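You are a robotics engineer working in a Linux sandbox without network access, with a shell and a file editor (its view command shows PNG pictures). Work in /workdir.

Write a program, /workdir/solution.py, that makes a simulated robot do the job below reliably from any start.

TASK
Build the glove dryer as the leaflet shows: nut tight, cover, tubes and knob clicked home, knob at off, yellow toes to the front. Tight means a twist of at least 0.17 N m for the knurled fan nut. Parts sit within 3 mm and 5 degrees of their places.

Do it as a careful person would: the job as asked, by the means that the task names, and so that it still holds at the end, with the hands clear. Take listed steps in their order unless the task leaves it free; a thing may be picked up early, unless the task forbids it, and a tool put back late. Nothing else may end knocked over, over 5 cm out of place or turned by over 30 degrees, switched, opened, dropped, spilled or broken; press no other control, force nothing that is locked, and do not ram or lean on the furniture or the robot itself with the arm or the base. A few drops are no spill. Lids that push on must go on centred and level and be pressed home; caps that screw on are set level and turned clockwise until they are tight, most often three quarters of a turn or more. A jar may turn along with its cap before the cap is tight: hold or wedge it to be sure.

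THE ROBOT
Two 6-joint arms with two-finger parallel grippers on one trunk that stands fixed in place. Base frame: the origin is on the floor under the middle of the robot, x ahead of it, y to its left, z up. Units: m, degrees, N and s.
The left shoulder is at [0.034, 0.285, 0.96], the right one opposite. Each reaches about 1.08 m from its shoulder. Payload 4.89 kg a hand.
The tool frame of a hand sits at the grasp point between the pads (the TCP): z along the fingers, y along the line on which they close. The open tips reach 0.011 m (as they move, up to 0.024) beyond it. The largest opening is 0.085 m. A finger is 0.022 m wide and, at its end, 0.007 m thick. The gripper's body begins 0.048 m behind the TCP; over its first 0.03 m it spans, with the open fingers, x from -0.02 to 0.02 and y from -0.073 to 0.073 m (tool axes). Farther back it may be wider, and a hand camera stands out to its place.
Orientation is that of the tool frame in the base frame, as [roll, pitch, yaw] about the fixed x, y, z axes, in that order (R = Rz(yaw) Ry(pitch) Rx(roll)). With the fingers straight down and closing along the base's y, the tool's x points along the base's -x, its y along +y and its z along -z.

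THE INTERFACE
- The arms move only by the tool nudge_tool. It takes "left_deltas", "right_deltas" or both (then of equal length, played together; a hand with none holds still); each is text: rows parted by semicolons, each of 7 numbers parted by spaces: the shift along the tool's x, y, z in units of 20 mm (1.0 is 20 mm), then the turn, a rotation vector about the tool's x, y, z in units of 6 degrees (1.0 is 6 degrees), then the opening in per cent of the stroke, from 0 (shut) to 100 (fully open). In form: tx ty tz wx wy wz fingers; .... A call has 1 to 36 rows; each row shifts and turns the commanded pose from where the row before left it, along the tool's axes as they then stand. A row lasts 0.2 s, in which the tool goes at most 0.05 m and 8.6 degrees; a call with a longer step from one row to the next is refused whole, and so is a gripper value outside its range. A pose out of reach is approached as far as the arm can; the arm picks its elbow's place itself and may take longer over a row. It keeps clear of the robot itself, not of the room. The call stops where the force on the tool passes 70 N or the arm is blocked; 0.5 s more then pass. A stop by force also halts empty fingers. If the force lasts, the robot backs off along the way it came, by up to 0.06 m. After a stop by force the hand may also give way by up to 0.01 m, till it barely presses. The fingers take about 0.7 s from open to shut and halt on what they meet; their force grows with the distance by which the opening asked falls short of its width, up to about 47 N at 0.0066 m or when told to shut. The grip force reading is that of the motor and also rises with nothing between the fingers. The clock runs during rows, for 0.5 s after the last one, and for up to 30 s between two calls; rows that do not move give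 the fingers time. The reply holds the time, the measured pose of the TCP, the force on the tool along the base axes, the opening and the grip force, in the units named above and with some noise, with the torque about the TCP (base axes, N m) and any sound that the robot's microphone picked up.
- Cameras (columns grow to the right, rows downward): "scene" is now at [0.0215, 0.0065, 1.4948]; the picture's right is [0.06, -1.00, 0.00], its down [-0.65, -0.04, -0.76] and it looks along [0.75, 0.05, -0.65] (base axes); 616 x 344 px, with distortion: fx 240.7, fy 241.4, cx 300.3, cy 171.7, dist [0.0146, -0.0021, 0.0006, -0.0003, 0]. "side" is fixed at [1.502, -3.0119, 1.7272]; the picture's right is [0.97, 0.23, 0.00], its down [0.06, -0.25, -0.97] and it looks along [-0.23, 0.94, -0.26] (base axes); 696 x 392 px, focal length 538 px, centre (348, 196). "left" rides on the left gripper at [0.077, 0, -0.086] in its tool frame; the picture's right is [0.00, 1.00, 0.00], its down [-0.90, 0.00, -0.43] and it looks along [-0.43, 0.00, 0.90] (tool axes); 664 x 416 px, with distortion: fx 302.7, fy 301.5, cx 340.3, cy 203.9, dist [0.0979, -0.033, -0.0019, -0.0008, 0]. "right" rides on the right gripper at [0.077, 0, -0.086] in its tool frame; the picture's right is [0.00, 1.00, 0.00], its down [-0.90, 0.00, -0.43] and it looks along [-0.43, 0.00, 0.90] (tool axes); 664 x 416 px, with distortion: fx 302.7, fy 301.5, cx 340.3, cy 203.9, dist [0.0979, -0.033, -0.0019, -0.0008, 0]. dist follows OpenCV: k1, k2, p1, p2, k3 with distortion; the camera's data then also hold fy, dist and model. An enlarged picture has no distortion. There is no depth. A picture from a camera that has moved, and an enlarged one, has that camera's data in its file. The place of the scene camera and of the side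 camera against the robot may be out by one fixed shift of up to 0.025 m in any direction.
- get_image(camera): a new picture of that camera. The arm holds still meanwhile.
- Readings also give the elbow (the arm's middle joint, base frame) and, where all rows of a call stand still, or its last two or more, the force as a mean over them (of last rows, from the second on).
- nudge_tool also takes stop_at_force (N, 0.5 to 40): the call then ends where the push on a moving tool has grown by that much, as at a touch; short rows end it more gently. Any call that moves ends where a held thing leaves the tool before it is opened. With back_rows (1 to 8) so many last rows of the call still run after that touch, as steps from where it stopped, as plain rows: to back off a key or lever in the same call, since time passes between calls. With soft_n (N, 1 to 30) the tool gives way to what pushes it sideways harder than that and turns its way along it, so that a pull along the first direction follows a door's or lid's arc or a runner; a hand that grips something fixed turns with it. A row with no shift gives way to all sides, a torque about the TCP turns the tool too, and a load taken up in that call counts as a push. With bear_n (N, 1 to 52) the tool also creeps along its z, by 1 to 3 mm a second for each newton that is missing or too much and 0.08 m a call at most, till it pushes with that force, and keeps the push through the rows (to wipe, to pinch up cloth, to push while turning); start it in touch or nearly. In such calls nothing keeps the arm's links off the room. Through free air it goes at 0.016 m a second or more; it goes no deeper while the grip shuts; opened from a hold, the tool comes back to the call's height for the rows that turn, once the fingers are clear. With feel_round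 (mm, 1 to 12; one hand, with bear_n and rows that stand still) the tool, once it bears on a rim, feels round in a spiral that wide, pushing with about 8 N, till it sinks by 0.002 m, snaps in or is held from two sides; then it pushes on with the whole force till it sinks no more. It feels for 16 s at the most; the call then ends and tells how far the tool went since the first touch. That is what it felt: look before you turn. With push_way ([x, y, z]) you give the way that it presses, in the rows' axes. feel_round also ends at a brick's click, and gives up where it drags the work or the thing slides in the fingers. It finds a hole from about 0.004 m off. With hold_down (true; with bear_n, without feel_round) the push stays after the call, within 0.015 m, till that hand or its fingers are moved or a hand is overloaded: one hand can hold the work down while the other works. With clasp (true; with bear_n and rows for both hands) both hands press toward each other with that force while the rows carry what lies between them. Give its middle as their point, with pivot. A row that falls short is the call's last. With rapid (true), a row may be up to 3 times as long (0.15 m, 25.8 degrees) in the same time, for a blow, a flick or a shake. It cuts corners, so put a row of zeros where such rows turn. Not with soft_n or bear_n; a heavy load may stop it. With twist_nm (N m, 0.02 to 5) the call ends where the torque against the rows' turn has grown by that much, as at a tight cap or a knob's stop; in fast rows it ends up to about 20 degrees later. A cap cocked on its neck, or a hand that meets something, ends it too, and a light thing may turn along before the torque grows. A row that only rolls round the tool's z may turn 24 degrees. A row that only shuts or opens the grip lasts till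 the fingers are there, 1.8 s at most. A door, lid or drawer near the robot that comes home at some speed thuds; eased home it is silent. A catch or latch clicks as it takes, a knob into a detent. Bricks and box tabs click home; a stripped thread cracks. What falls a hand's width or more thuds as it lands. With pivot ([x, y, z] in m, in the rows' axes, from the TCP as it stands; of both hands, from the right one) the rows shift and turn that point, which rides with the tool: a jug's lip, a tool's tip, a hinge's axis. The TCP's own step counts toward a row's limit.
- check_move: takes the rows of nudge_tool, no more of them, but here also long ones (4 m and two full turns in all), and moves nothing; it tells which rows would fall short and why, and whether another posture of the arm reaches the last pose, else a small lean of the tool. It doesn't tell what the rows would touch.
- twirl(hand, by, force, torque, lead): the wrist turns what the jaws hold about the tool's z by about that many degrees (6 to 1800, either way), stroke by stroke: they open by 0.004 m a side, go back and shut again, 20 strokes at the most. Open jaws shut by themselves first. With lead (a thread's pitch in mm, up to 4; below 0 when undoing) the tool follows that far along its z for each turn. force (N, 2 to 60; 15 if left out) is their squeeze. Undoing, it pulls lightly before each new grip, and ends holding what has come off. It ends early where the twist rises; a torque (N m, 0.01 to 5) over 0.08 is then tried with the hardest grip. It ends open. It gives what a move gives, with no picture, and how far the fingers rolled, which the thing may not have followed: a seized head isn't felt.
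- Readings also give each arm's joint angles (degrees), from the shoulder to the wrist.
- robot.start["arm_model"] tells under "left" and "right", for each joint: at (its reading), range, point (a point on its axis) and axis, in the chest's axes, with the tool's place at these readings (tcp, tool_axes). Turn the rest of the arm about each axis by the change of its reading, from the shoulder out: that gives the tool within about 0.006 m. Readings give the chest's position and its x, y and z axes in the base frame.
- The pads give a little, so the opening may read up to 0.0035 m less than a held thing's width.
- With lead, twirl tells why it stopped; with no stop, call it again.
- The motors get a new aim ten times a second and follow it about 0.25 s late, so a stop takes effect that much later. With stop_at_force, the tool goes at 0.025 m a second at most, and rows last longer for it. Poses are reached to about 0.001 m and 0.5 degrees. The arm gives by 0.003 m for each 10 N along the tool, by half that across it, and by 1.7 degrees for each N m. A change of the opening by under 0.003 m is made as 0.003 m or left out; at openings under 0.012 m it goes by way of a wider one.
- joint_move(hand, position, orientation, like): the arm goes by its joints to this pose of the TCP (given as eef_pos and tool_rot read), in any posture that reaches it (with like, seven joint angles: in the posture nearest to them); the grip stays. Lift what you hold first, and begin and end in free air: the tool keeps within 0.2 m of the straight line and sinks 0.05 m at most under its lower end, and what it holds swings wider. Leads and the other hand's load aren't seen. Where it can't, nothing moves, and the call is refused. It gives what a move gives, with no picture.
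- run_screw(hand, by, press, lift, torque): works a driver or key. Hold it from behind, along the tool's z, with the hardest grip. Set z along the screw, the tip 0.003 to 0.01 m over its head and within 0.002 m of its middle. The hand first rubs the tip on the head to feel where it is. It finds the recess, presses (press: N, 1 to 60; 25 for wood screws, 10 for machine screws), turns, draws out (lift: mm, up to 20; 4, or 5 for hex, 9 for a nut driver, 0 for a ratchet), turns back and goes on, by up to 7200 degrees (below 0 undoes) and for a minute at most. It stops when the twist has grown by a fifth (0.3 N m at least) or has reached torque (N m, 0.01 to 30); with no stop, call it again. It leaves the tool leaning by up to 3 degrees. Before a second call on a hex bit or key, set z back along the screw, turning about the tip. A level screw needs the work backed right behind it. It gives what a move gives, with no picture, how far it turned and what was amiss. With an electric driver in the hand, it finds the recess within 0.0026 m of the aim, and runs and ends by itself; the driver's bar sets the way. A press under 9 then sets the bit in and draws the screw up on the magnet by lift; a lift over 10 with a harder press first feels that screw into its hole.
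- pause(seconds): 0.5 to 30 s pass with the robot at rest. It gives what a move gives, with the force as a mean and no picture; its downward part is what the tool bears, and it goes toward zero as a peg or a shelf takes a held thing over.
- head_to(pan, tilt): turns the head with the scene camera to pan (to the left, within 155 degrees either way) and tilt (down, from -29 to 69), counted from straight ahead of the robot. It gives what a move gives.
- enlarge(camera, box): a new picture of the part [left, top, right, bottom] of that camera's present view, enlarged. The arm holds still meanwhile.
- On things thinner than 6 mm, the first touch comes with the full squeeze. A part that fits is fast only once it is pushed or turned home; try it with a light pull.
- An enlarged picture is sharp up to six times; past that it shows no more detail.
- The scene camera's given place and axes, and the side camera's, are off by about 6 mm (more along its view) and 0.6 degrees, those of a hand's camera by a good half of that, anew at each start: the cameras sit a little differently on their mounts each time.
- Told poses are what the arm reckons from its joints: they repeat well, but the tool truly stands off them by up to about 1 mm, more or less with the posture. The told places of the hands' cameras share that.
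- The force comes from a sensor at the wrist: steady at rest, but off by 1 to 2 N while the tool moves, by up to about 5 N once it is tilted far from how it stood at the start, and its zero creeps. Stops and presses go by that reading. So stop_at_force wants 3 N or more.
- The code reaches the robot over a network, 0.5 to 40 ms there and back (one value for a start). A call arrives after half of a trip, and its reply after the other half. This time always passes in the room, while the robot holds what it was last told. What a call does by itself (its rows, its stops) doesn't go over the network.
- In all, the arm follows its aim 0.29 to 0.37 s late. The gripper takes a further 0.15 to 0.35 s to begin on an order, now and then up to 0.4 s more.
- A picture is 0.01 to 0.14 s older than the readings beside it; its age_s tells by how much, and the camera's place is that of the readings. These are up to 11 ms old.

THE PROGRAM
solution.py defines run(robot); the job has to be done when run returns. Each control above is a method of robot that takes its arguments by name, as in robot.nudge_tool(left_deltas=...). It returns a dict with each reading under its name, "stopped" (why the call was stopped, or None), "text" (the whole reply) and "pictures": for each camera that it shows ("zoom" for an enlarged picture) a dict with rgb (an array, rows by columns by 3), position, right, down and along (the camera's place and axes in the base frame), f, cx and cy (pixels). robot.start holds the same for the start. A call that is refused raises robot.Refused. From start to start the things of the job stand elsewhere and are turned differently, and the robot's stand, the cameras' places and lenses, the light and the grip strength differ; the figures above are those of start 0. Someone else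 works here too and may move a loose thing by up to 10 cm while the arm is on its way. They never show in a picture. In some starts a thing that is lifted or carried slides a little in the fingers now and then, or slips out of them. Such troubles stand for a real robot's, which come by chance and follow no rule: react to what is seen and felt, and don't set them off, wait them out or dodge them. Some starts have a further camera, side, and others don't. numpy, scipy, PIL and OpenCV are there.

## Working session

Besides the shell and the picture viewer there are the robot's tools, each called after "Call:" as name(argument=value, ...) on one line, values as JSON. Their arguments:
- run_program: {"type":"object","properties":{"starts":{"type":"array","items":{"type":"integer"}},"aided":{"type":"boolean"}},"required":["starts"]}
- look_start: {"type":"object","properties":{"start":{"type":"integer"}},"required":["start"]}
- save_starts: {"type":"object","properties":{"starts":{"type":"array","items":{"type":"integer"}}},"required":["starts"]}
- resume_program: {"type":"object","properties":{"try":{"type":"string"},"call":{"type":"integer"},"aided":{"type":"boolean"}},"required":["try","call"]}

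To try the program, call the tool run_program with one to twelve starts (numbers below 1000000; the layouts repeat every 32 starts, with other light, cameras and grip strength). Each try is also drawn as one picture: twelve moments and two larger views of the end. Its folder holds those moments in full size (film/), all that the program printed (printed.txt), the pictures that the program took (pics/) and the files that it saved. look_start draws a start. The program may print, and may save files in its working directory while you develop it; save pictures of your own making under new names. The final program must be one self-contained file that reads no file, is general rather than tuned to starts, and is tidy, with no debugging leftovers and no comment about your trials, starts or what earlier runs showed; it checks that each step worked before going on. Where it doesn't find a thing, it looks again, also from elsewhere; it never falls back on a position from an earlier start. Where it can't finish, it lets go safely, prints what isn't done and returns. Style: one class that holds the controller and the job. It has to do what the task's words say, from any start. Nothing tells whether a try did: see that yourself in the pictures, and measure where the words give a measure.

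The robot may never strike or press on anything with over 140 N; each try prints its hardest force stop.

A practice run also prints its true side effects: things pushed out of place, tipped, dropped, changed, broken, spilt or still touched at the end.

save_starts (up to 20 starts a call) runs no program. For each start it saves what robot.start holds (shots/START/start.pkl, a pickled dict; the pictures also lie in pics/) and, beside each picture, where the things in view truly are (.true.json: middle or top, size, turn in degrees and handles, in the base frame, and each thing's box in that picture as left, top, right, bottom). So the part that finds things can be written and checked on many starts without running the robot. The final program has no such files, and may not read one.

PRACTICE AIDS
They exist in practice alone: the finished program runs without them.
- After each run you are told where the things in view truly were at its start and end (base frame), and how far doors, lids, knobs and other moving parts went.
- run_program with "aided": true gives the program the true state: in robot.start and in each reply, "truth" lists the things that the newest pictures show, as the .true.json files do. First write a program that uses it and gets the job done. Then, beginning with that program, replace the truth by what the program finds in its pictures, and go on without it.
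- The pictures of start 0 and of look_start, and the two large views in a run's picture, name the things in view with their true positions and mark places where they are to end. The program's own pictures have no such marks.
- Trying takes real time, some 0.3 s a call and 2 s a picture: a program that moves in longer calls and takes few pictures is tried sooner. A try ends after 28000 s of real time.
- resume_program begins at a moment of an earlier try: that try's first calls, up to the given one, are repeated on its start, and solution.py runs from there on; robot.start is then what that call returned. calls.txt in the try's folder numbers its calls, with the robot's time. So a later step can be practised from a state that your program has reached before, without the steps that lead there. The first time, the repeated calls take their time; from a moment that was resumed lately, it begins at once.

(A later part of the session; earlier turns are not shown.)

```bash
cd /workdir && cat src/e_plan.py
```

```text
# --------------------------------------------------------------------------------------
# Planning grips and routes. A scene has the map of the table and the lumps that stand on it.
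# --------------------------------------------------------------------------------------

CLUTTER_HEIGHT, LEAFLET_HEIGHT, LEAFLET_LEAN = 0.065, 0.31, 0.2
ARM_RADIUS, MOVE_COST = 0.058, 2.5


def room_at(scene, points, radii=0.0):
    """The room between balls and the things on the table. Unknown clutter never quite rules a place out."""
    height = points[..., 2] - scene.table.height
    leaflet = np.maximum(cell_values(scene.table.leaflet, points) + LEAFLET_LEAN * height, height - LEAFLET_HEIGHT)
    clutter = np.maximum(cell_values(scene.table.clutter, points), height - CLUTTER_HEIGHT)
    return np.minimum(np.minimum(distance_to(scene.lumps, points), leaflet) - radii, np.maximum(clutter - radii, 3 * MM))


def clearances(scene, tools, chains, balls):
    """For each tool pose the room left round the finger ends, and round the rest of the hand and arm."""
    forearm = [share * chains[:, 0] + (1 - share) * chains[:, 1] for share in (0.2, 0.4, 0.7)]
    centres = np.concatenate([apply(tools, balls[..., :3]), chains, np.stack(forearm, 1)], 1)
    radii = np.concatenate([np.broadcast_to(balls[..., 3], (len(tools), balls.shape[-2])),
                            np.full((len(tools), 7), ARM_RADIUS)], 1)
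    over_table = centres[..., 2] - radii - scene.table.height
    # The finger ends may come closer to what is under them than to what is beside them.
    centres[:, :FINGER_BALLS, 2] += 5 * MM
    room = room_at(scene, centres, radii)
    fingers = np.where(over_table[:, :FINGER_BALLS] > 0.5 * MM, room[:, :FINGER_BALLS], 0)
    return fingers.min(1), np.minimum(room, over_table)[:, FINGER_BALLS:].min(1)


def shortfall(values, enough, scale):
    return (np.maximum(enough - values, 0) / scale) ** 2


def tool_costs(scene, hand, tools, holds, lift):
    """How awkward it is to come to each tool pose with its grip and to lift from there; infinite if it can't be done."""
    backs = np.reshape([(0, grip.clear / 2, grip.clear, grip.back) for grip in holds], (-1, 4)).T
    stations = np.concatenate([[shift(0, 0, lift) @ tools], tools @ shift(0, 0, -backs)])
    joints, usable, chains = solve_arm(hand, stations)
    costs, usable = np.full(len(tools), np.inf), np.flatnonzero(usable[:-1].all(0))
    if len(usable):
        balls, joints = np.stack([holds[k].balls for k in usable]), joints[0, usable]
        fingers, body = np.min([clearances(scene, at[usable], chain[usable], balls) for at, chain in zip(stations, chains)], 0)
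        cost = (((180 - lean(tools[usable])) / 35) ** 2 + shortfall(joints[:, 2], 28, 12) + 0.001 * np.abs(joints[:, 5])
                + shortfall(-np.abs(joints[:, 5]), -150, 25) + shortfall(-np.abs(joints[:, 4] - 90), -45, 15)
                + shortfall(fingers, 7 * MM, 2.5 * MM) + shortfall(body, 18 * MM, 7 * MM))
        costs[usable] = np.where((fingers > 1.5 * MM) & (body > 2 * MM), cost, np.inf)
    return costs


def grip_costs(scene, hand, part_kind, holds, poses, lift, as_it_is=False):
    """For each pose of a part and each grip: how awkward it is, and which of the part's spins suits it best."""
    alike = poses[:, None] @ part_kind.spins[:1 if as_it_is else None]
    grip_poses = np.stack([grip.pose for grip in holds])
    jaws_slope, fingers_slope = (alike[..., 2, :3] @ grip_poses[:, :3, axis].T for axis in (1, 2))
    costs = np.full(jaws_slope.shape, np.inf)
    sensible = np.argwhere((np.abs(jaws_slope) < (0.9 if as_it_is else 0.4)) & (fingers_slope < -0.15))
    for first in range(0, len(sensible), 2000):
        pose, spin, grip = sensible[first:first + 2000].T
        tools = alike[pose, spin] @ grip_poses[grip]
        costs[pose, spin, grip] = tool_costs(scene, hand, tools, [holds[k] for k in grip], lift)
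        # A flat part is hard to locate from a camera that sees it edge-on.
        if part_kind.mesh.centre[2] < 10 * MM:
            costs[pose, spin, grip] += shortfall(tools[:, 2, :3] @ CAMERA_MOUNT[:3, 3], 0.06, 0.03)
    return costs.min(1), costs.argmin(1)


def options(scene, part_kind, poses, lift=0.014, holds=None):
    """grip_costs for these holds or all of a kind's grips, with the left hand and then with the right one."""
    holds = holds or part_kind.grips
    both = [grip_costs(scene, hand, part_kind, holds, poses, lift) for hand in HANDS]
    costs, spins = (np.concatenate(halves, 1) for halves in zip(*both))
    return Record(poses=poses, costs=costs + [grip.penalty for grip in holds * 2], spins=spins)


def pick_cost(scene, part_kind, pose):
    return options(scene, part_kind, pose[None]).costs.min()


def best_hold(scene, part_kind, holds, poses, lift):
    """The hand and grip that suit a part best at all of these poses, and its first pose spun to suit; or None."""
    found = options(scene, part_kind, np.stack(poses), lift, holds)
    choice = np.argmin(found.costs.sum(0))
    if np.isinf(found.costs[:, choice]).any():
        return None
    return HANDS[choice // len(holds)], holds[choice % len(holds)], poses[0] @ part_kind.spins[found.spins[0, choice]]


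def site_options(scene, place, base):
    found = options(scene, place.kind, (base @ place.pose)[None], place.travel + 5 * MM)
    if place.kind is NUT:
        found.costs[:, [lean(grip.pose) < 177 for grip in NUT.grips * 2]] = np.inf
    return found


def rest_like(part_kind, pose):
    """The way to rest that a part has at this pose."""
    return rest_on(part_kind.mesh, shift(*-pose[:3, 3]) @ pose, 360)


def resting_places(scene, part_kind, rest, count):
    """Poses in that rest on free spots of the table that both arms reach as well as may be."""
    points = grid_points(scene.table.height + 0.01)[::4, ::4].reshape(-1, 3)
    room = np.minimum(room_at(scene, points), cell_values(scene.table.edge, points))
    room -= norm(apply(rest.pose, part_kind.mesh.corners)[:, :2]).max()
    farther = np.maximum(*(norm((points - shoulder_of(hand))[:, :2]) for hand in HANDS))
    worth = np.where(room > 0.012, 3 * np.minimum(room, 0.06) - np.maximum(farther, 0.78), -np.inf)
    spots = []
    while len(spots) < count and np.isfinite(worth.max()):
        spots.append(shift(*points[np.argmax(worth), :2], scene.table.height))
        worth[norm(points - spots[-1][:3, 3]) < 0.07] = -np.inf
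    return (np.reshape(spots, (-1, 1, 4, 4)) @ turn("z", np.arange(0, rest.period or 1, 30)) @ rest.pose).reshape(-1, 4, 4)


def plan_move(scene, part, place, base, by_way_of_table=False):
    """The first move on the easiest way to bring a part to its place: straight there, or to a new grip."""
    part_kind = part.kind
    states = [options(scene, part_kind, part.pose[None], part.lift), site_options(scene, place, base)]
    least = states[0].costs.min() + states[1].costs.min() + MOVE_COST
    move = first_move(part_kind, states, by_way_of_table)
    for rest, count in zip(part_kind.rests[:3], (6, 3, 3)):
        if move.cost > least + MOVE_COST * (1 if rest is part_kind.rests[0] else 1.8) and abs(lean(rest.pose) - 180) > 1:
            states.append(options(scene, part_kind, resting_places(scene, part_kind, rest, count)))
            move = first_move(part_kind, states, by_way_of_table)
    move.part, move.place = part, place if move.final else None
    return move


def first_move(part_kind, states, by_way_of_table):
    """The first link of the cheapest chain of grips that leads from the first state to the second."""
    poses, costs, spins = (np.concatenate([vars(state)[name] for state in states]) for name in ("poses", "costs", "spins"))
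    shared = costs[:, np.isfinite(costs).sum(0) > 1]
    links = np.array([(row + shared).min(1, initial=np.inf) for row in shared]) + MOVE_COST
    links[:, 0] = np.inf
    if by_way_of_table:
        links[0, 1] = np.inf
    to_go = np.where(np.arange(len(costs)) == 1, 0, np.inf)
    for _ in range(3):
        to_go = np.minimum(to_go, (links + to_go).min(1))
    target = np.argmin(links[0] + to_go)
    choice = np.argmin(costs[0] + costs[target])
    hand, grip = divmod(choice, len(part_kind.grips))
    start, end = (poses[state] @ part_kind.spins[spins[state, choice]] for state in (0, target))
    cost = links[0, target] + to_go[target]
    return Record(cost=cost, effort=costs[0, choice] if np.isfinite(cost) else cost, hand=HANDS[hand],
                  grip=part_kind.grips[grip], start=start, end=end, final=target == 1)


def pinches(part, hand):
    """Grips by the finger ends on any two opposite sides of a part, also askew, as far as that hand reaches."""
    mesh, found = part.kind.mesh, []
    points, normals = surface_points(mesh, np.arange(len(mesh.areas)), 2500)
    middle = apply(part.pose, [mesh.centre])[0]
    grid = np.array(list(itertools.product(range(-60, 61, 6), range(-60, 25, 4)))) * MM
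    for yaw, tilt, roll in itertools.product(range(-45, 31, 15), range(25, 56, 5), (0, 167, 193)):
        frame = shift(*middle) @ hand_down(heading(middle - shoulder_of(hand)) + yaw, tilt) @ turn("z", roll)
        tips = grid[solve_arm(hand, frame @ shift(grid[:, 0], 0, grid[:, 1] - 25 * MM))[1]]
        frame = inverse(part.pose) @ frame
        x, y, z = apply(inverse(frame), points).T
        for tip_x, tip_z in tips:
            between = np.flatnonzero((np.abs(x - tip_x) < 8 * MM) & (np.abs(z - tip_z + 18 * MM) < 15 * MM))
            if len(between) < 25:
                continue
            low, high = y[between].min(), y[between].max()
            first, second = (between[np.abs(y[between] - end) < 1.2 * MM] for end in (low, high))
            inward, outward = -unit(normals[first].mean(0)), unit(normals[second].mean(0))
            across = unit(inward + outward)
            taper, skew = np.degrees(np.arccos(np.clip([inward @ outward, across @ frame[:3, 1]], -1, 1)))
            if taper < 35 and skew < 33 and high - low < STROKE - 12 * MM:
                width = min((points[second].mean(0) - points[first].mean(0)) @ across, high - low)
                found.append(Record(pose=frame @ shift(tip_x, (low + high) / 2, tip_z - finger_reach(width)), width=width,
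                                    opening=min(round(high - low + PLAY + skew / 3 * MM, 3), STROKE),
                                    squeeze=part.kind.grips[0].squeeze,
                                    penalty=3 + (skew / 20) ** 2 + (taper / 15) ** 2 + shortfall(len(between), 120, 60)))
    return [grip for grip in found if clears_part(fitted(grip, mesh), part.kind.lumps)]


def pinch_costs(scene, part, hand, holds):
    tools = part.pose @ np.reshape([grip.pose for grip in holds], (-1, 4, 4))
    return tool_costs(scene, hand, tools, holds, part.lift) + [grip.penalty for grip in holds]


def plan_fetch(scene, part):
    """A move that brings a part which is too far away for a proper grip to a nearer spot of the table."""
    ends, best = resting_places(scene, part.kind, rest_like(part.kind, part.pose), 4), Record(cost=np.inf)
    for hand in HANDS:
        holds = pinches(part, hand)
        efforts = pinch_costs(scene, part, hand, holds)
        for k in np.argsort(efforts)[:5]:
            costs = efforts[k] + tool_costs(scene, hand, ends @ holds[k].pose, [holds[k]] * len(ends), part.lift) + 2 * MOVE_COST
            if costs.min(initial=np.inf) < best.cost:
                best = Record(cost=costs.min(), effort=efforts[k], hand=hand, grip=holds[k], part=part,
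                              start=part.pose, end=ends[np.argmin(costs)], place=None)
    return best


def raised(hand, pose, height, pull=0.0):
    """The pose lifted to that height and drawn toward the shoulder, by more if the reach calls for it."""
    inward = unit((shoulder_of(hand) - pose[:3, 3])[:2])
    pulls = pull + np.arange(0, 0.3, 0.004)
    poses = shift(pulls * inward[0], pulls * inward[1], max(height - pose[2, 3], 0)) @ pose
    return poses[np.argmax(solve_arm(hand, poses)[0][:, 2] > 12)]


def plan_route(scene, hand, start, goal, opening, cargo):
    """Poses to pass from start to goal, and the least room on the way. cargo: points of a held part."""
    balls = hand_balls(opening)

    def room_along(tools):
        _, usable, chains = solve_arm(hand, tools)
        room = np.minimum(*clearances(scene, tools, chains, balls))
        if len(cargo):
            points = apply(tools, cargo)
            room = np.minimum(room, np.minimum(room_at(scene, points), points[..., 2] - scene.table.height).min(1))
        usable[[0, -1]] = True
        return np.where(usable, room, -1.0)

    routes = [[start, goal]] + [
        [start, raised(hand, start, scene.table.height + height, pull), raised(hand, goal, scene.table.height + height, pull), goal]
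        for height in (0.12, 0.17, 0.22, 0.28, 0.34, 0.42)[0 if len(cargo) else 2:] for pull in (0.0, 0.07, 0.2)]
    best = None
    for route in routes:
        legs = [(first, second) for first, second in zip(route, route[1:]) if not np.allclose(first, second)]
        tools = np.concatenate([start[None]] + [
            blend(hand, *leg, np.linspace(0, 1, 2 + int(leg_length(hand, *leg) / 0.015))[1:]) for leg in legs])
        room = room_along(tools)
        gone = np.r_[0, np.cumsum(norm(np.diff(tools[:, :3, 3], axis=0)))]
        wanted = np.minimum(0.03, np.minimum(room[0] + 0.25 * gone, room[-1] + 0.25 * (gone[-1] - gone)))
        cost = gone[-1] + 0.05 * len(legs) + 0.1 * shortfall(room, wanted, 5 * MM).max() + 5 * (room.min() < 0)
        if best is None or cost < best.cost:
            best = Record(cost=cost, vias=route[1:-1], room=(room - np.minimum(wanted, 0)).min())
        if np.all(room >= np.maximum(wanted - 1 * MM, 0)):
            break
    return best


def leg_length(hand, start, end):
    """How far the hand's outer parts travel between two poses."""
    turns = np.abs(np.subtract(*solve_arm(hand, np.stack([start, end]))[0][:, 3:])).sum()
    return norm(end[:3, 3] - start[:3, 3]) + 0.08 * np.radians(turns)


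def outer_points(part_kind, pose):
    """A few points that span a part, for keeping it clear while it is carried."""
    ways = turn("z", np.arange(0, 360, 45))[:, :3, 0]
    points = []
    for place, (half_x, half_y, half_z, rounding) in lumps_at(pose, part_kind.lumps):
        round_about = np.sign(ways.round(3)) * [half_x - rounding, half_y - rounding, 0] + rounding * ways
        points += [apply(place, round_about + [0, 0, z]) for z in np.linspace(-half_z, half_z, 2 + int(half_z / 0.025))]
    return np.concatenate(points)
```

```bash
cd /workdir && sed -n 1,345p src/f_job.py
```

```text
# --------------------------------------------------------------------------------------
# The controller and the job
# --------------------------------------------------------------------------------------

# Stations of the left hand (x, y, yaw, tilt) for looking over the table; the right one mirrors them.
SURVEY = [(0.50, 0.14, -15, 0), (0.66, 0.14, 20, 0), (0.78, 0.14, -20, 5), (0.83, 0.16, 0, 22),
          (0.83, 0.38, -20, 18), (0.74, 0.40, 20, 0), (0.62, 0.40, -25, 0), (0.48, 0.38, 15, 0)]
SURVEY_HEIGHT = 1.12
PARKED = shift(0.42, -0.45, SURVEY_HEIGHT) @ hand_down()
THREAD_LENGTH, NUT_TORQUE = 5.4 * MM, 0.26
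SIDEWAYS_GIVE = 0.25 * MM


class Setback(Exception):
    """Something went wrong that another try may put right."""


class Lost(Setback):
    """A thing is not where it was believed to be."""


class Stuck(Exception):
    """The job cannot be finished."""


class GloveDryer:
    """Builds the glove dryer with two arms and their hand cameras."""

    def __init__(self, robot):
        self.robot = robot
        self.readings = robot.start
        self.aim = {hand: self.tool(hand) for hand in HANDS}
        self.opening = {hand: STROKE for hand in HANDS}
        self.steps = leaflet_steps()
        self.places = [place for step in self.steps for place in step]
        self.mounts = self.base = self.table = self.load = self.worked_on = None
        self.built = BASE.mesh
        self.parts, self.doubted = [], []
        self.sweeps, self.up_to_date = 0, False

    # ----- What stands where -----------------------------------------------------------

    def open_places(self):
        return [place for place in self.places if not place.filled]

    def dryer(self, filled=(), empty=None):
        """The base with what is built onto it; its lumps take further places as filled, or one as empty."""
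        lumps = lumps_at(self.base, BASE.lumps)
        for place in [place for place in self.places if place.filled and place is not empty] + list(filled):
            lumps += lumps_at(self.base @ place.pose, place.kind.lumps)
        return Record(pose=self.base, mesh=self.built, lumps=lumps)

    def scene(self, *without, **places):
        """What stands on the table, leaving out some loose parts."""
        lumps = self.dryer(**places).lumps
        for part in self.parts:
            if not any(part is other for other in without):
                lumps += lumps_at(part.pose, part.kind.lumps)
        return Record(table=self.table, lumps=lumps)

    def forget(self, part):
        self.parts = [other for other in self.parts if other is not part]

    def set_filled(self, place, filled):
        place.filled = filled
        self.built = solid(BASE.mesh.skin, *(moved(other.pose, other.kind.mesh.skin) for other in self.places if other.filled))

    # ----- The arms --------------------------------------------------------------------

    def call(self, control, **arguments):
        try:
            reply = getattr(self.robot, control)(**arguments)
        except self.robot.Refused as refusal:
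            raise Setback(f"the robot refuses: {refusal}") from None
        if "left_eef_pos" in reply:
            self.readings = reply
        if self.worked_on and any(line.startswith("heard") and "snap" in line for line in reply["text"].splitlines()):
            self.worked_on.fast = True
        return reply

    def tool(self, hand):
        pose = shift(*self.readings[hand + "_eef_pos"])
        pose[:3, :3] = Rotation.from_euler("xyz", self.readings[hand + "_tool_rot"], degrees=True).as_matrix()
        return pose

    def width(self, hand):
        return self.readings[hand + "_grip_width"]

    def force(self, hand):
        return np.array(self.readings[hand + "_contact_force"])

    def nudge(self, rows, **options):
        """Play rows of shifts (m) and turns (degrees) for one hand or both; tells why they were stopped."""
        for hand, steps in rows.items():
            table = np.c_[np.array(steps) / ([0.02] * 3 + [6] * 3), np.full(len(steps), 100 * self.opening[hand] / STROKE)]
            options[hand + "_deltas"] = ";".join(" ".join(f"{value:.5f}" for value in row) for row in table)
        return self.call("nudge_tool", **options)["stopped"] or ""

    def rows_to(self, goals, pace):
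        count = max(1, int(max(norm((goal - self.aim[hand])[:3, 3]) for hand, goal in goals.items()) / pace))
        while True:
            paths = {hand: blend(hand, self.aim[hand], goal, np.linspace(0, 1, count + 1)) for hand, goal in goals.items()}
            rows = {hand: np.array([untwist(step) for step in inverse(path[:-1]) @ path[1:]]) for hand, path in paths.items()}
            excess = max(max(norm(steps[:, :3]).max() / pace, norm(steps[:, 3:]).max() / 8.2) for steps in rows.values())
            if excess <= 1:
                return rows
            count = max(count + 1, int(count * excess))

    def move(self, goals, pace=0.045, guard=None):
        """Move straight to the goals, by pace metres a row. With a guard (N), tells whether a touch ended it."""
        for _ in range(4):
            rows, stop = self.rows_to(goals, pace), ""
            for first in range(0, len(next(iter(rows.values()))), 36):
                stop = stop or self.nudge({hand: steps[first:first + 36] for hand, steps in rows.items()},
                                          **({"stop_at_force": guard} if guard else {}))
            misses = {hand: untwist(inverse(goal) @ self.tool(hand)) for hand, goal in goals.items()}
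            astray = any(norm(miss[:3]) > 2 * MM or norm(miss[3:]) > 1.5 for miss in misses.values())
            for hand, goal in goals.items():
                self.aim[hand] = self.tool(hand) if stop or astray else goal @ twist(0.3 * misses[hand])
            self.mind_load()
            if "left the tool" in stop:
                continue
            if stop and not guard:
                raise Lost("the arm met something")
            if stop or not astray or (guard and abs(self.force(hand)[2]) > guard / 2):
                return bool(stop) or astray
        if any(norm(miss[:3]) > 6 * MM for miss in misses.values()):
            raise Setback("the arm does not get to where it is sent")
        return False

    def mind_load(self):
        """Notice a load that has left the fingers. A soft one may hardly be felt, so the camera has the last word."""
        load = self.load
        if not load or (self.width(load.hand) > 4 * MM and self.readings[load.hand + "_grasp_force"] > 0.6):
            return
        if self.width(load.hand) > 4 * MM:
            view = self.look(load.hand)
            if find_in_hand(load.kind, view.tool @ load.pose, view).match > 0.4:
                return
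        self.load = None
        raise Lost(f"the {load.kind.name} slipped out of the fingers")

    def set_fingers(self, hand, opening):
        self.opening[hand] = opening
        for _ in range(3):
            if not self.nudge({hand: np.zeros((3, 6))}):
                return
            self.aim[hand] = self.tool(hand)

    def bear(self, hand, force, aside=(0, 0), rows=5, **options):
        """Press straight down with this force, wherever the tool points, shifting so far to the side."""
        to_tool, steps = self.tool(hand)[:3, :3].T, np.zeros((rows, 6))
        steps[0, :3] = to_tool @ [*aside, 0]
        self.nudge({hand: steps}, bear_n=force, push_way=(to_tool @ -UP).tolist(), **options)
        self.aim[hand] = self.tool(hand)

    def press(self, hand, most, at_rest):
        """Press harder and harder, up to that force or a click, giving way to the side; then ease off."""
        for force in np.linspace(most, 0, 1 + int(np.ceil(most / 8)))[-2::-1]:
            if not self.worked_on.fast:
                self.bear(hand, float(force), np.clip(self.force(hand) - at_rest, -6, 6)[:2] * SIDEWAYS_GIVE)
        if most > 8:
            self.bear(hand, 3, rows=6)

    def pull_to(self, hand, goal):
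        """Move gently to a pose; tells whether the hand and its load came free."""
        for _ in range(3):
            if not self.move({hand: goal}, 3.5 * MM, guard=8):
                return True
            if self.force(hand)[2] < -7:
                break
        return False

    def travel(self, hand, goal, guard=None):
        """Go to a pose by a route that keeps the arm and its load clear of everything known."""
        cargo = outer_points(self.load.kind, self.load.pose) if self.load else []
        route = plan_route(self.scene(), hand, self.aim[hand], goal, self.opening[hand], cargo)
        if route.room < -2 * MM:
            raise Setback("there is no free way for the arm")
        for pose in route.vias:
            if not np.allclose(pose, self.aim[hand], atol=4 * MM) and not np.allclose(pose, goal):
                self.move({hand: pose})
        return self.move({hand: goal}, guard=guard)

    def park(self, hand):
        parked = as_right_arm(hand, PARKED)
        if norm((self.aim[hand] - parked)[:3, 3]) > 0.1:
            self.travel(hand, parked)

    def make_way_for(self, hand):
        self.park(HANDS[1 - HANDS.index(hand)])

    # ----- Looking ---------------------------------------------------------------------

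    def look(self, hand, box=(0, 0, 1, 1)):
        """A view through a hand's camera, free of distortion; box is in shares of the whole picture."""
        size = self.robot.start["pictures"][hand]["rgb"].shape[1::-1]
        reply = self.call("enlarge", camera=hand, box=np.rint(np.tile(size, 2) * box).astype(int).tolist())
        view = make_view(reply["pictures"]["zoom"], hand, self.tool(hand), self.width(hand))
        if self.mounts:
            view.pose = view.told @ self.mounts[hand]
        return view

    def look_at_mark(self, view, pose):
        """A much enlarged view of the mark on the knob, which this view shows at that pose."""
        middle = np.clip(project(view, apply(inverse(view.pose) @ pose, [KNOB_MARK.centre]))[0] / view.size, 0.1, 0.9)
        return self.look(view.hand, np.r_[middle - 0.1, middle + 0.1])

    def look_at_place(self, hand, place):
        place.views = [self.look(hand)]
        place.close_up = self.look_at_mark(place.views[0], self.base @ place.pose) if place.kind is KNOB else None

    def sweep(self):
        """Views of the whole table. Each sweep takes them from somewhat other places than the last."""
        if self.table:
            for hand in HANDS:
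                self.park(hand)
        aside, swing = [(0, 0), (0.04, 14), (-0.03, -14)][self.sweeps % 3]
        self.sweeps += 1
        self.opening, views = {hand: STROKE for hand in HANDS}, []
        for x, y, yaw, tilt in SURVEY:
            station = raised("left", shift(x, y + aside, SURVEY_HEIGHT) @ hand_down(yaw + swing, tilt), 0)
            self.move({"left": station, "right": as_right_arm("left", station)})
            views += [self.look(hand, box) for hand in HANDS for box in ((0, 0, 0.6, 0.6), (0.4, 0, 1, 0.6))]
        return views

    def survey(self):
        """Find the base, every part that is not yet built in, and the free room on the table."""
        for _ in range(3):
            if self.take_stock(self.sweep()):
                break
        if not self.mounts:
            raise Stuck("the dryer's base is nowhere to be seen")
        self.up_to_date = True

    def take_stock(self, views):
        """Tells whether these views show everything that is needed."""
        if not self.refit_base(views):
            base = find_base(views, self.built)
            if not base:
                return False
            self.base = base.pose
        if not self.mounts:
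            self.table = map_table(views, self.base[2, 3], self.dryer().lumps, None)
            base_views, pad_views = (left + right for left, right in zip(*map(self.view_base, HANDS)))
            self.base, self.mounts = calibrate(base_views + best_views(views, BASE.mesh, self.base, 8), pad_views, self.base)
            for view in views:
                view.pose = view.told @ self.mounts[view.hand]
        self.parts = find_parts(views, self.open_places(), self.dryer(), self.parts, self.doubted, self.sweeps > 1)
        self.table = map_table(views, self.base[2, 3], self.scene().lumps, self.table)
        for place in self.places:
            if place.filled and not place.checked:
                place.views, place.close_up = best_views(views, place.kind.mesh, self.base @ place.pose, 6), None
        return len(self.parts) == len(self.open_places())

    def view_base(self, hand):
        """Views of the base from well above the parts, with the camera turned several ways, and views of the pads."""
        self.make_way_for(hand)
        middle = self.base[:3, 3] + [0, 0, 0.07]
        ahead = heading(middle - shoulder_of(hand))
        views, pad_views = [], []
        for swing, steepest, roll in ((0, 10, -60), (-30, 30, 0), (25, 48, 20), (0, 10, 70)):
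            for tilt in range(steepest, 70, 5):
                camera = shift(*middle) @ hand_down(ahead + swing, tilt) @ turn("z", 90 + roll) @ shift(0, 0, -0.33)
                pose = camera @ turn("x", -14) @ inverse(CAMERA_MOUNT)
                if (pose[2, 3] > self.base[2, 3] + 0.21 and solve_arm(hand, pose)[1]
                        and not plan_route(self.scene(), hand, self.aim[hand], pose, STROKE, []).vias):
                    self.move({hand: pose})
                    views.append(self.look(hand, (0.22, 0.02, 0.81, 0.61)))
                    if len(pad_views) < 2:
                        pad_views.append(self.look(hand, (0.21, 0.4, 0.81, 1)))
                    break
        return views, pad_views or [self.look(hand, (0.21, 0.4, 0.81, 1))]

    def refit_base(self, views, hiding=()):
        """Correct the base's pose; tells whether that agrees with the views. A single one need not show the base."""
        if self.base is None:
            return False
        views = best_views(views, BASE.mesh, self.base, 8) if len(views) > 1 else views
        for spread, steps in (([2, 2, 0, 0, 0, 0.5, 0], (2, 1, 1)), ([15, 15, 0, 0, 0, 4, 0], (8, 8, 4, 4, 2, 1))):
            result = locate(self.built, self.base, views, spread, steps, hiding, count=500)
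            if result.seen <= 30:
                return len(views) == 1
            if result.support > 0.33:
                self.base = result.pose
                return True
        return False

    def look_at_part(self, hand, part):
        """Correct a loose part's pose from close by."""
        views = [self.look(hand)]
        pose = turn_to_mark(part.pose, views) if part.kind is KNOB else part.pose
        for starts in ([pose], nearby(pose)):
            result = best_fit(part.kind.mesh, starts, views, doubt_about(part), hiding=[(self.built, self.base)])
            if result.score > 0.42:
                break
        if result.score < 0.3:
            self.forget(part)
            self.doubted.append(part)
            raise Lost(f"the {part.kind.name} is not where it was seen")
        part.pose = result.pose
        if part.kind is KNOB and lean(part.pose) < 10:
            part.pose = trim_to_mark(part.pose, self.look_at_mark(views[0], part.pose), [(self.built, self.base)])

    # ----- Handling one part -------------------------------------------------------------

    def stand_off(self, hand, grip, pose):
        """Bring the open hand to where it views a part, ready for that grip."""
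        self.make_way_for(hand)
        self.opening[hand] = grip.opening
        self.travel(hand, raised(hand, pose @ grip.pose @ shift(0, 0, -grip.back), 0))

    def close_on(self, hand, grip, part_kind, pose):
        """Go in from the stand-off and take hold of a part."""
        goal = pose @ grip.pose
        self.move({hand: goal @ shift(0, 0, -grip.clear)})
        if self.move({hand: goal}, 5 * MM, guard=6) and norm((self.tool(hand) - goal)[:3, 3]) > 2.5 * MM:
            raise Lost(f"the fingers met something at the {part_kind.name}")
        for _ in range(3):
            self.set_fingers(hand, grip.squeeze)
            if grip.width - 6 * MM < self.width(hand) < max(grip.width, grip.opening - PLAY) + 3 * MM:
                break
            self.set_fingers(hand, grip.opening)
        else:
            raise Lost(f"the fingers did not close on the {part_kind.name} as they should")
        miss = (inverse(self.tool(hand)) @ goal)[:3, 3]
        self.load = Record(kind=part_kind, hand=hand, grip=grip, origin=pose,
                           pose=shift(miss[0], 0, miss[2]) @ inverse(grip.pose))

    def pick(self, move):
        hand, grip, part = move.hand, move.grip, move.part
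        part.pose = move.start
        self.stand_off(hand, grip, part.pose)
        self.look_at_part(hand, part)
        goal = part.pose @ grip.pose
        if (norm(untwist(inverse(self.aim[hand]) @ goal)[3:]) > 20
                or np.isinf(tool_costs(self.scene(part), hand, goal[None], [grip], part.lift)[0])):
            raise Setback(f"the {part.kind.name} lies otherwise than it seemed")
        self.close_on(hand, grip, part.kind, part.pose)
        self.forget(part)
        if not self.pull_to(hand, shift(0, 0, part.lift) @ goal):
            for place in self.open_places():
                if place.kind is part.kind and norm((self.base @ place.pose - part.pose)[:2, 3]) < 6 * MM:
```

```bash
cd /workdir && sed -n 346,675p src/f_job.py
```

```text
                    self.set_filled(place, True)
                    place.fast = bool(part.kind.presses)
            self.let_go()
            raise Lost(f"the {part.kind.name} does not come free")

    def bring_over(self, end, height):
        """Carry the load to that height over the pose end, and see there how it sits in the fingers."""
        load = self.load
        goal = end @ inverse(load.pose)
        self.travel(load.hand, raised(load.hand, goal, goal[2, 3] + height))
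        view = self.look(load.hand)
        result = find_in_hand(load.kind, view.tool @ load.pose, view)
        load.seen = result.score > 0.25 or result.match > 0.8
        if result.score > 0.3:
            load.pose = inverse(view.tool) @ result.pose
        return view

    def present_grip(self):
        return fitted(Record(pose=inverse(self.load.pose), opening=self.load.grip.opening), self.load.kind.mesh)

    def tool_for(self, end, lift):
        """The tool's pose that puts the load, as it now sits in the fingers, at this pose or a like one; or None."""
        load, grip = self.load, self.present_grip()
        for as_it_is in (True, False):
            costs, spins = grip_costs(self.scene(), load.hand, load.kind, [grip], end[None], lift, as_it_is)
            if np.isfinite(costs[0, 0]):
                return end @ load.kind.spins[spins[0, 0]] @ grip.pose
        return None

    def let_go(self):
        """Open the fingers and draw back to the stand-off. Returns the pose at which the load is left."""
        hand, grip, self.load = self.load.hand, self.present_grip(), None
        tool = self.tool(hand)
        self.set_fingers(hand, grip.opening)
        self.aim[hand], stand_off = self.tool(hand), tool @ shift(0, 0, -grip.back)
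        if not np.allclose(raised(hand, stand_off, 0), stand_off):
            self.move({hand: tool @ shift(0, 0, -grip.clear)}, 0.012)
        self.move({hand: raised(hand, stand_off, 0)}, 0.012)
        return tool @ inverse(grip.pose)

    def set_down(self, end):
        """Put the load on the table, to take it anew from there."""
        load, hand, part_kind = self.load, self.load.hand, self.load.kind
        self.bring_over(end, 0.045)
        goal = self.tool_for(end, 0.008)
        if goal is None:
            goal, load.pose, load.seen = end @ load.grip.pose, inverse(load.grip.pose), False
        end = goal @ load.pose
        if not (self.travel(hand, shift(0, 0, 0.008) @ goal, guard=6) or self.move({hand: shift(0, 0, -0.004) @ goal}, 1.2 * MM, guard=3.5)
                or self.move({hand: shift(0, 0, -0.018) @ goal}, 1.2 * MM, guard=3)):
            load.seen = False
            raise Setback(f"the {part_kind.name} does not meet the table")
        as_planned = load.seen and abs((self.tool(hand) - goal)[2, 3]) < 4 * MM and load.grip.opening < load.grip.width + PLAY + 3 * MM
        end[:2, 3] = self.let_go()[:2, 3]
        self.parts.append(loose(part_kind, end, 0 if part_kind.two_ended or lean(end) < 1 else 6))
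        if not as_planned:
            self.up_to_date = False
            self.park(hand)
            self.parts.pop()

    def install(self, place, end):
        """Put the load in its place and seat it."""
        hand, part_kind, on_base = self.load.hand, place.kind, inverse(self.base) @ end
        self.worked_on = place
        for _ in range(3):
            view = self.bring_over(self.base @ on_base, place.travel + 0.035)
            if not self.refit_base([view], [(part_kind.mesh, view.tool @ self.load.pose)]):
                raise Lost("the base is not where it was")
            goal = self.tool_for(self.base @ on_base, place.travel + 0.004)
            if goal is None or not self.load.seen:
                raise Setback(f"the {part_kind.name} sits awkwardly in the fingers")
            on_base = inverse(self.base) @ goal @ self.load.pose
            if self.insert(place, goal) or not self.pull_to(hand, raised(hand, self.aim[hand], goal[2, 3] + place.travel + 0.012)):
                break
        else:
            raise Setback(f"the {part_kind.name} does not go in")
        self.set_filled(place, True)
        self.let_go()
        self.look_at_place(hand, place)
        place.mends = 0

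    def insert(self, place, goal):
        """Lower the load to the goal, feeling for the way in where it catches; tells whether it went in."""
        hand, part_kind = self.load.hand, place.kind
        rests_at = THREAD_LENGTH if part_kind is NUT else 0
        in_by = place.travel - 3 * MM if part_kind is CARTRIDGE else rests_at + (3.2 if part_kind is NUT else 5) * MM

        def is_in():
            return place.fast or self.tool(hand)[2, 3] - goal[2, 3] < in_by

        if self.travel(hand, shift(0, 0, place.travel + 0.004) @ goal, guard=6):
            return False
        at_rest = self.force(hand)
        self.move({hand: shift(0, 0, rests_at - 2 * MM) @ goal}, 1.6 * MM, guard=4)
        for _ in range(2):
            if not is_in():
                self.bear(hand, 10, rows=3, feel_round=4)
        if not is_in():
            return False
        self.press(hand, part_kind.push, at_rest)
        if part_kind is NUT:
            place.fast = self.tighten(hand)
            return place.fast
        return True

    def tighten(self, hand):
        """Run the nut down its thread until it resists with more than the twist asked for; else undo it."""
        top = self.tool(hand)[2, 3]
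        for _ in range(4):
            stop = self.call("twirl", hand=hand, by=900, force=20, torque=NUT_TORQUE, lead=1.0)["stopped"] or ""
            self.aim[hand], self.opening[hand], descent = self.tool(hand), self.width(hand), top - self.tool(hand)[2, 3]
            if "rose to the torque" in stop:
                if descent > THREAD_LENGTH / 2:
                    return True
                break
        self.call("twirl", hand=hand, by=-min(1800, 200 + round(360 * descent / MM)), force=30, lead=-1.0)
        self.aim[hand] = self.tool(hand)
        self.set_fingers(hand, 0)
        return False

    # ----- Making sure that a part is home -------------------------------------------------

    def secure(self, place):
        """Judge a part at its place by the newest views of it; push it, turn it or take it as loose if it is not home."""
        part_kind, views, place.views = place.kind, place.views, []
        if not views:
            raise Lost(f"the {part_kind.name} has to be looked at again")
        self.worked_on = place
        self.set_filled(place, False)
        self.refit_base(views, [(part_kind.mesh, self.base @ place.pose)])
        found = find_at_place(place, self.dryer(), views, place.close_up)
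        if found.score < 0.25 and (part_kind is KNOB or not place.fast):
            self.set_filled(place, place.fast)
            raise Lost(f"the {part_kind.name} is not seen at its place")
        if not place.fast and (found.beside > 3.5 * MM or found.leans > 6 or place.mends > 2 or part_kind is NUT):
            self.parts.append(loose(part_kind, found.pose, 2, place.travel + 0.012))
            raise Setback(f"the {part_kind.name} does not sit right")
        self.set_filled(place, True)
        leeway = min(place.mends, 2) + 2 * (len(views) > 1)
        if part_kind.presses and not place.fast:
            self.press_home(place, found.above)
        elif abs(found.turned) > 2.2 + leeway or (not place.fast and found.above > (2.5 + leeway / 2) * MM):
            self.adjust(place, found)
        else:
            place.checked = True

    def press_home(self, place, above):
        """Press on a part's top with the finger tips until it clicks."""
        place.mends += 1
        hold = best_hold(self.scene(empty=place), place.kind, place.kind.presses, [self.base @ place.pose], 0.02)
        if not hold:
            raise Lost(f"the {place.kind.name} cannot be pressed home")
        hand, grip, pose = hold
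        goal = pose @ grip.pose
        self.make_way_for(hand)
        self.set_fingers(hand, grip.width)
        self.travel(hand, raised(hand, goal, goal[2, 3] + max(above, 0) + 0.014))
        at_rest = self.force(hand)
        self.move({hand: shift(0, 0, -4 * MM) @ goal}, 2 * MM, guard=4)
        self.press(hand, 51, at_rest)
        self.move({hand: shift(0, 0, 0.01) @ self.aim[hand]}, 4 * MM)
        self.opening[hand] = 0.05
        self.move({hand: raised(hand, self.aim[hand] @ shift(0, 0, -0.04), 0)}, 0.012)
        self.look_at_place(hand, place)

    def adjust(self, place, found):
        """Take hold of a part where it sits, turn it toward its proper heading and push it down."""
        place.mends += 1
        part_kind, axis = place.kind, self.base @ place.pose
        pose, by = axis @ shift(0, 0, max(found.above, 0)) @ turn("z", found.turned), -np.clip(found.turned, -40, 40)
        hold = best_hold(self.scene(empty=place), part_kind, part_kind.grips, [pose, pose @ turn("z", by)], 0)
        if not hold:
            raise Lost(f"the {part_kind.name} cannot be put right")
        hand, grip, pose = hold
        self.stand_off(hand, grip, pose)
        self.close_on(hand, grip, part_kind, pose)
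        self.load.origin = None
        at_rest = self.force(hand)
        self.move({hand: axis @ turn("z", by) @ inverse(axis) @ self.aim[hand]}, 1 * MM, guard=10)
        if not place.fast:
            self.press(hand, min(37, 2 * part_kind.push), at_rest)
        self.let_go()
        self.look_at_place(hand, place)

    # ----- The job -----------------------------------------------------------------------

    def most_hemmed_in(self, places):
        """Of the open places, the one that would be hardest to get at once the others are filled."""
        def loss(place):
            now, later = (site_options(self.scene(filled=filled), place, self.base).costs.min()
                          for filled in ([], [other for other in places if other is not place]))
            return min(later, 50) - 0.9 * min(now, 50)

        return max(places, key=loss) if len(places) > 1 else places[0]

    def move_aside(self, part):
        """The best move that brings a part to a handier spot of the table."""
        place = next(place for place in self.open_places() if place.kind is part.kind)
        move = plan_move(self.scene(part), part, place, self.base, by_way_of_table=True)
        return move if move.effort < 6 else min(move, plan_fetch(self.scene(part), part), key=lambda move: move.cost)

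    def clearing_move(self, part, place=None):
        """The best move that takes away another part which keeps the hands from this one or from its place."""
        holds = {hand: pinches(part, hand) for hand in HANDS}

        def barred(*without):
            scene = self.scene(part, *without)
            efforts = [pinch_costs(scene, part, hand, holds[hand]).min(initial=np.inf) for hand in HANDS]
            return np.isinf(min(pick_cost(scene, part.kind, part.pose), *efforts)
                            + (site_options(scene, place, self.base).costs.min() if place else 0))

        in_the_way = [] if barred(*self.parts) else self.parts
        for other in in_the_way:
            fewer = [third for third in in_the_way if third is not other]
            in_the_way = in_the_way if barred(*fewer) else fewer
        return min(map(self.move_aside, in_the_way), key=lambda move: move.cost, default=Record(cost=np.inf))

    def rescue_move(self, parts):
        """A move that helps to fetch a part which would be hard to get at once the dryer has grown, or None."""
        for part in parts:
            last = max(k for k, place in enumerate(self.places) if place.kind is part.kind)
            grown = Record(table=self.table, lumps=self.dryer(self.places[:last]).lumps)
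            later = pick_cost(grown, part.kind, part.pose)
            if later > 4.5 and later >= pick_cost(self.scene(part), part.kind, part.pose) + 2.5:
                move = self.move_aside(part)
                if np.isfinite(move.cost) and move.effort + pick_cost(grown, part.kind, move.end) < later - 2:
                    return move
                move = self.clearing_move(part) if np.isinf(later) else Record(cost=np.inf)
                if np.isfinite(move.cost):
                    return move
        return None

    def next_move(self, step):
        place = self.most_hemmed_in([place for place in step if not place.filled])
        parts = [part for part in self.parts if part.kind is place.kind]
        if not parts:
            raise Lost(f"no {place.kind.name} is in sight")
        best = min((plan_move(self.scene(part), part, place, self.base) for part in parts), key=lambda move: move.cost)
        if np.isfinite(best.cost):
            return best.place and self.rescue_move(part for part in self.parts if part is not best.part) or best
        for part in parts:
            move = self.clearing_move(part, place)
            if np.isinf(move.cost) and np.isinf(pick_cost(self.scene(part), part.kind, part.pose)):
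                move = self.move_aside(part)
            if np.isfinite(move.cost):
                return move
        raise Lost(f"no {place.kind.name} can be brought to its place")

    def carry_out(self, move):
        """Make a move; a grip with which it fails is less favoured from then on."""
        try:
            self.pick(move)
            if move.place:
                self.install(move.place, move.end)
            else:
                self.set_down(move.end)
        except Setback:
            move.grip.penalty += 0.7
            raise

    def free_hands(self):
        """After a setback: draw the hands away from what they are near, and put the load on the table."""
        if self.load:
            load, hand, origin = self.load, self.load.hand, self.load.origin
            above = raised(hand, self.aim[hand], min(self.aim[hand][2, 3] + 0.03, SURVEY_HEIGHT))
            if origin is not None and self.pull_to(hand, above):
                ends = np.concatenate([[origin], resting_places(self.scene(), load.kind, rest_like(load.kind, origin), 5)])
                costs = tool_costs(self.scene(), hand, ends @ load.grip.pose, [load.grip] * len(ends), 0.008)
                self.set_down(ends[np.argmin(costs + 5 * (np.arange(len(ends)) == 0))])
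            else:
                self.let_go()
            return
        for hand in HANDS:
            if self.aim[hand][2, 3] < SURVEY_HEIGHT - 0.06:
                self.move({hand: raised(hand, self.aim[hand] @ shift(0, 0, -0.05), 0)}, 0.012, guard=15)

    def do_step(self, step):
        """Fill and check the places of one step, getting over setbacks on the way."""
        setbacks, tidy = 0, True
        for _ in range(20 + 10 * len(step)):
            if all(place.checked for place in step):
                return
            try:
                if not tidy:
                    self.free_hands()
                    tidy = True
                if not self.up_to_date:
                    self.survey()
                unchecked = [place for place in self.places if place.filled and not place.checked]
                if unchecked:
                    self.secure(unchecked[0])
                else:
                    self.carry_out(self.next_move(step))
            except Setback as trouble:
                print("trying again, as", trouble)
                setbacks, tidy = setbacks + 1, False
                self.up_to_date &= not isinstance(trouble, Lost)
                if setbacks > 6 + len(step):
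                    break
        raise Stuck("too many tries have failed")

    def withdraw(self):
        """Leave the hands empty and clear of the work."""
        for _ in range(3):
            try:
                if self.load:
                    self.free_hands()
                for hand in HANDS if self.table else ():
                    self.park(hand)
                return
            except Setback as trouble:
                print("withdrawing:", trouble)

    def build(self):
        try:
            for step in self.steps:
                self.do_step(step)
            # What a later step may have brushed against is checked once more.
            for place in self.places:
                place.checked, place.mends = place.kind not in (KNOB, CARTRIDGE, GLOVE, BOOT), 0
            self.up_to_date = False
            self.do_step(self.places)
            print("the glove dryer is built")
        except Stuck as reason:
            print(f"stopped, as {reason}; not done:", ", ".join(place.kind.name for place in self.places if not place.checked))
        self.withdraw()


def run(robot):
    GloveDryer(robot).build()
```

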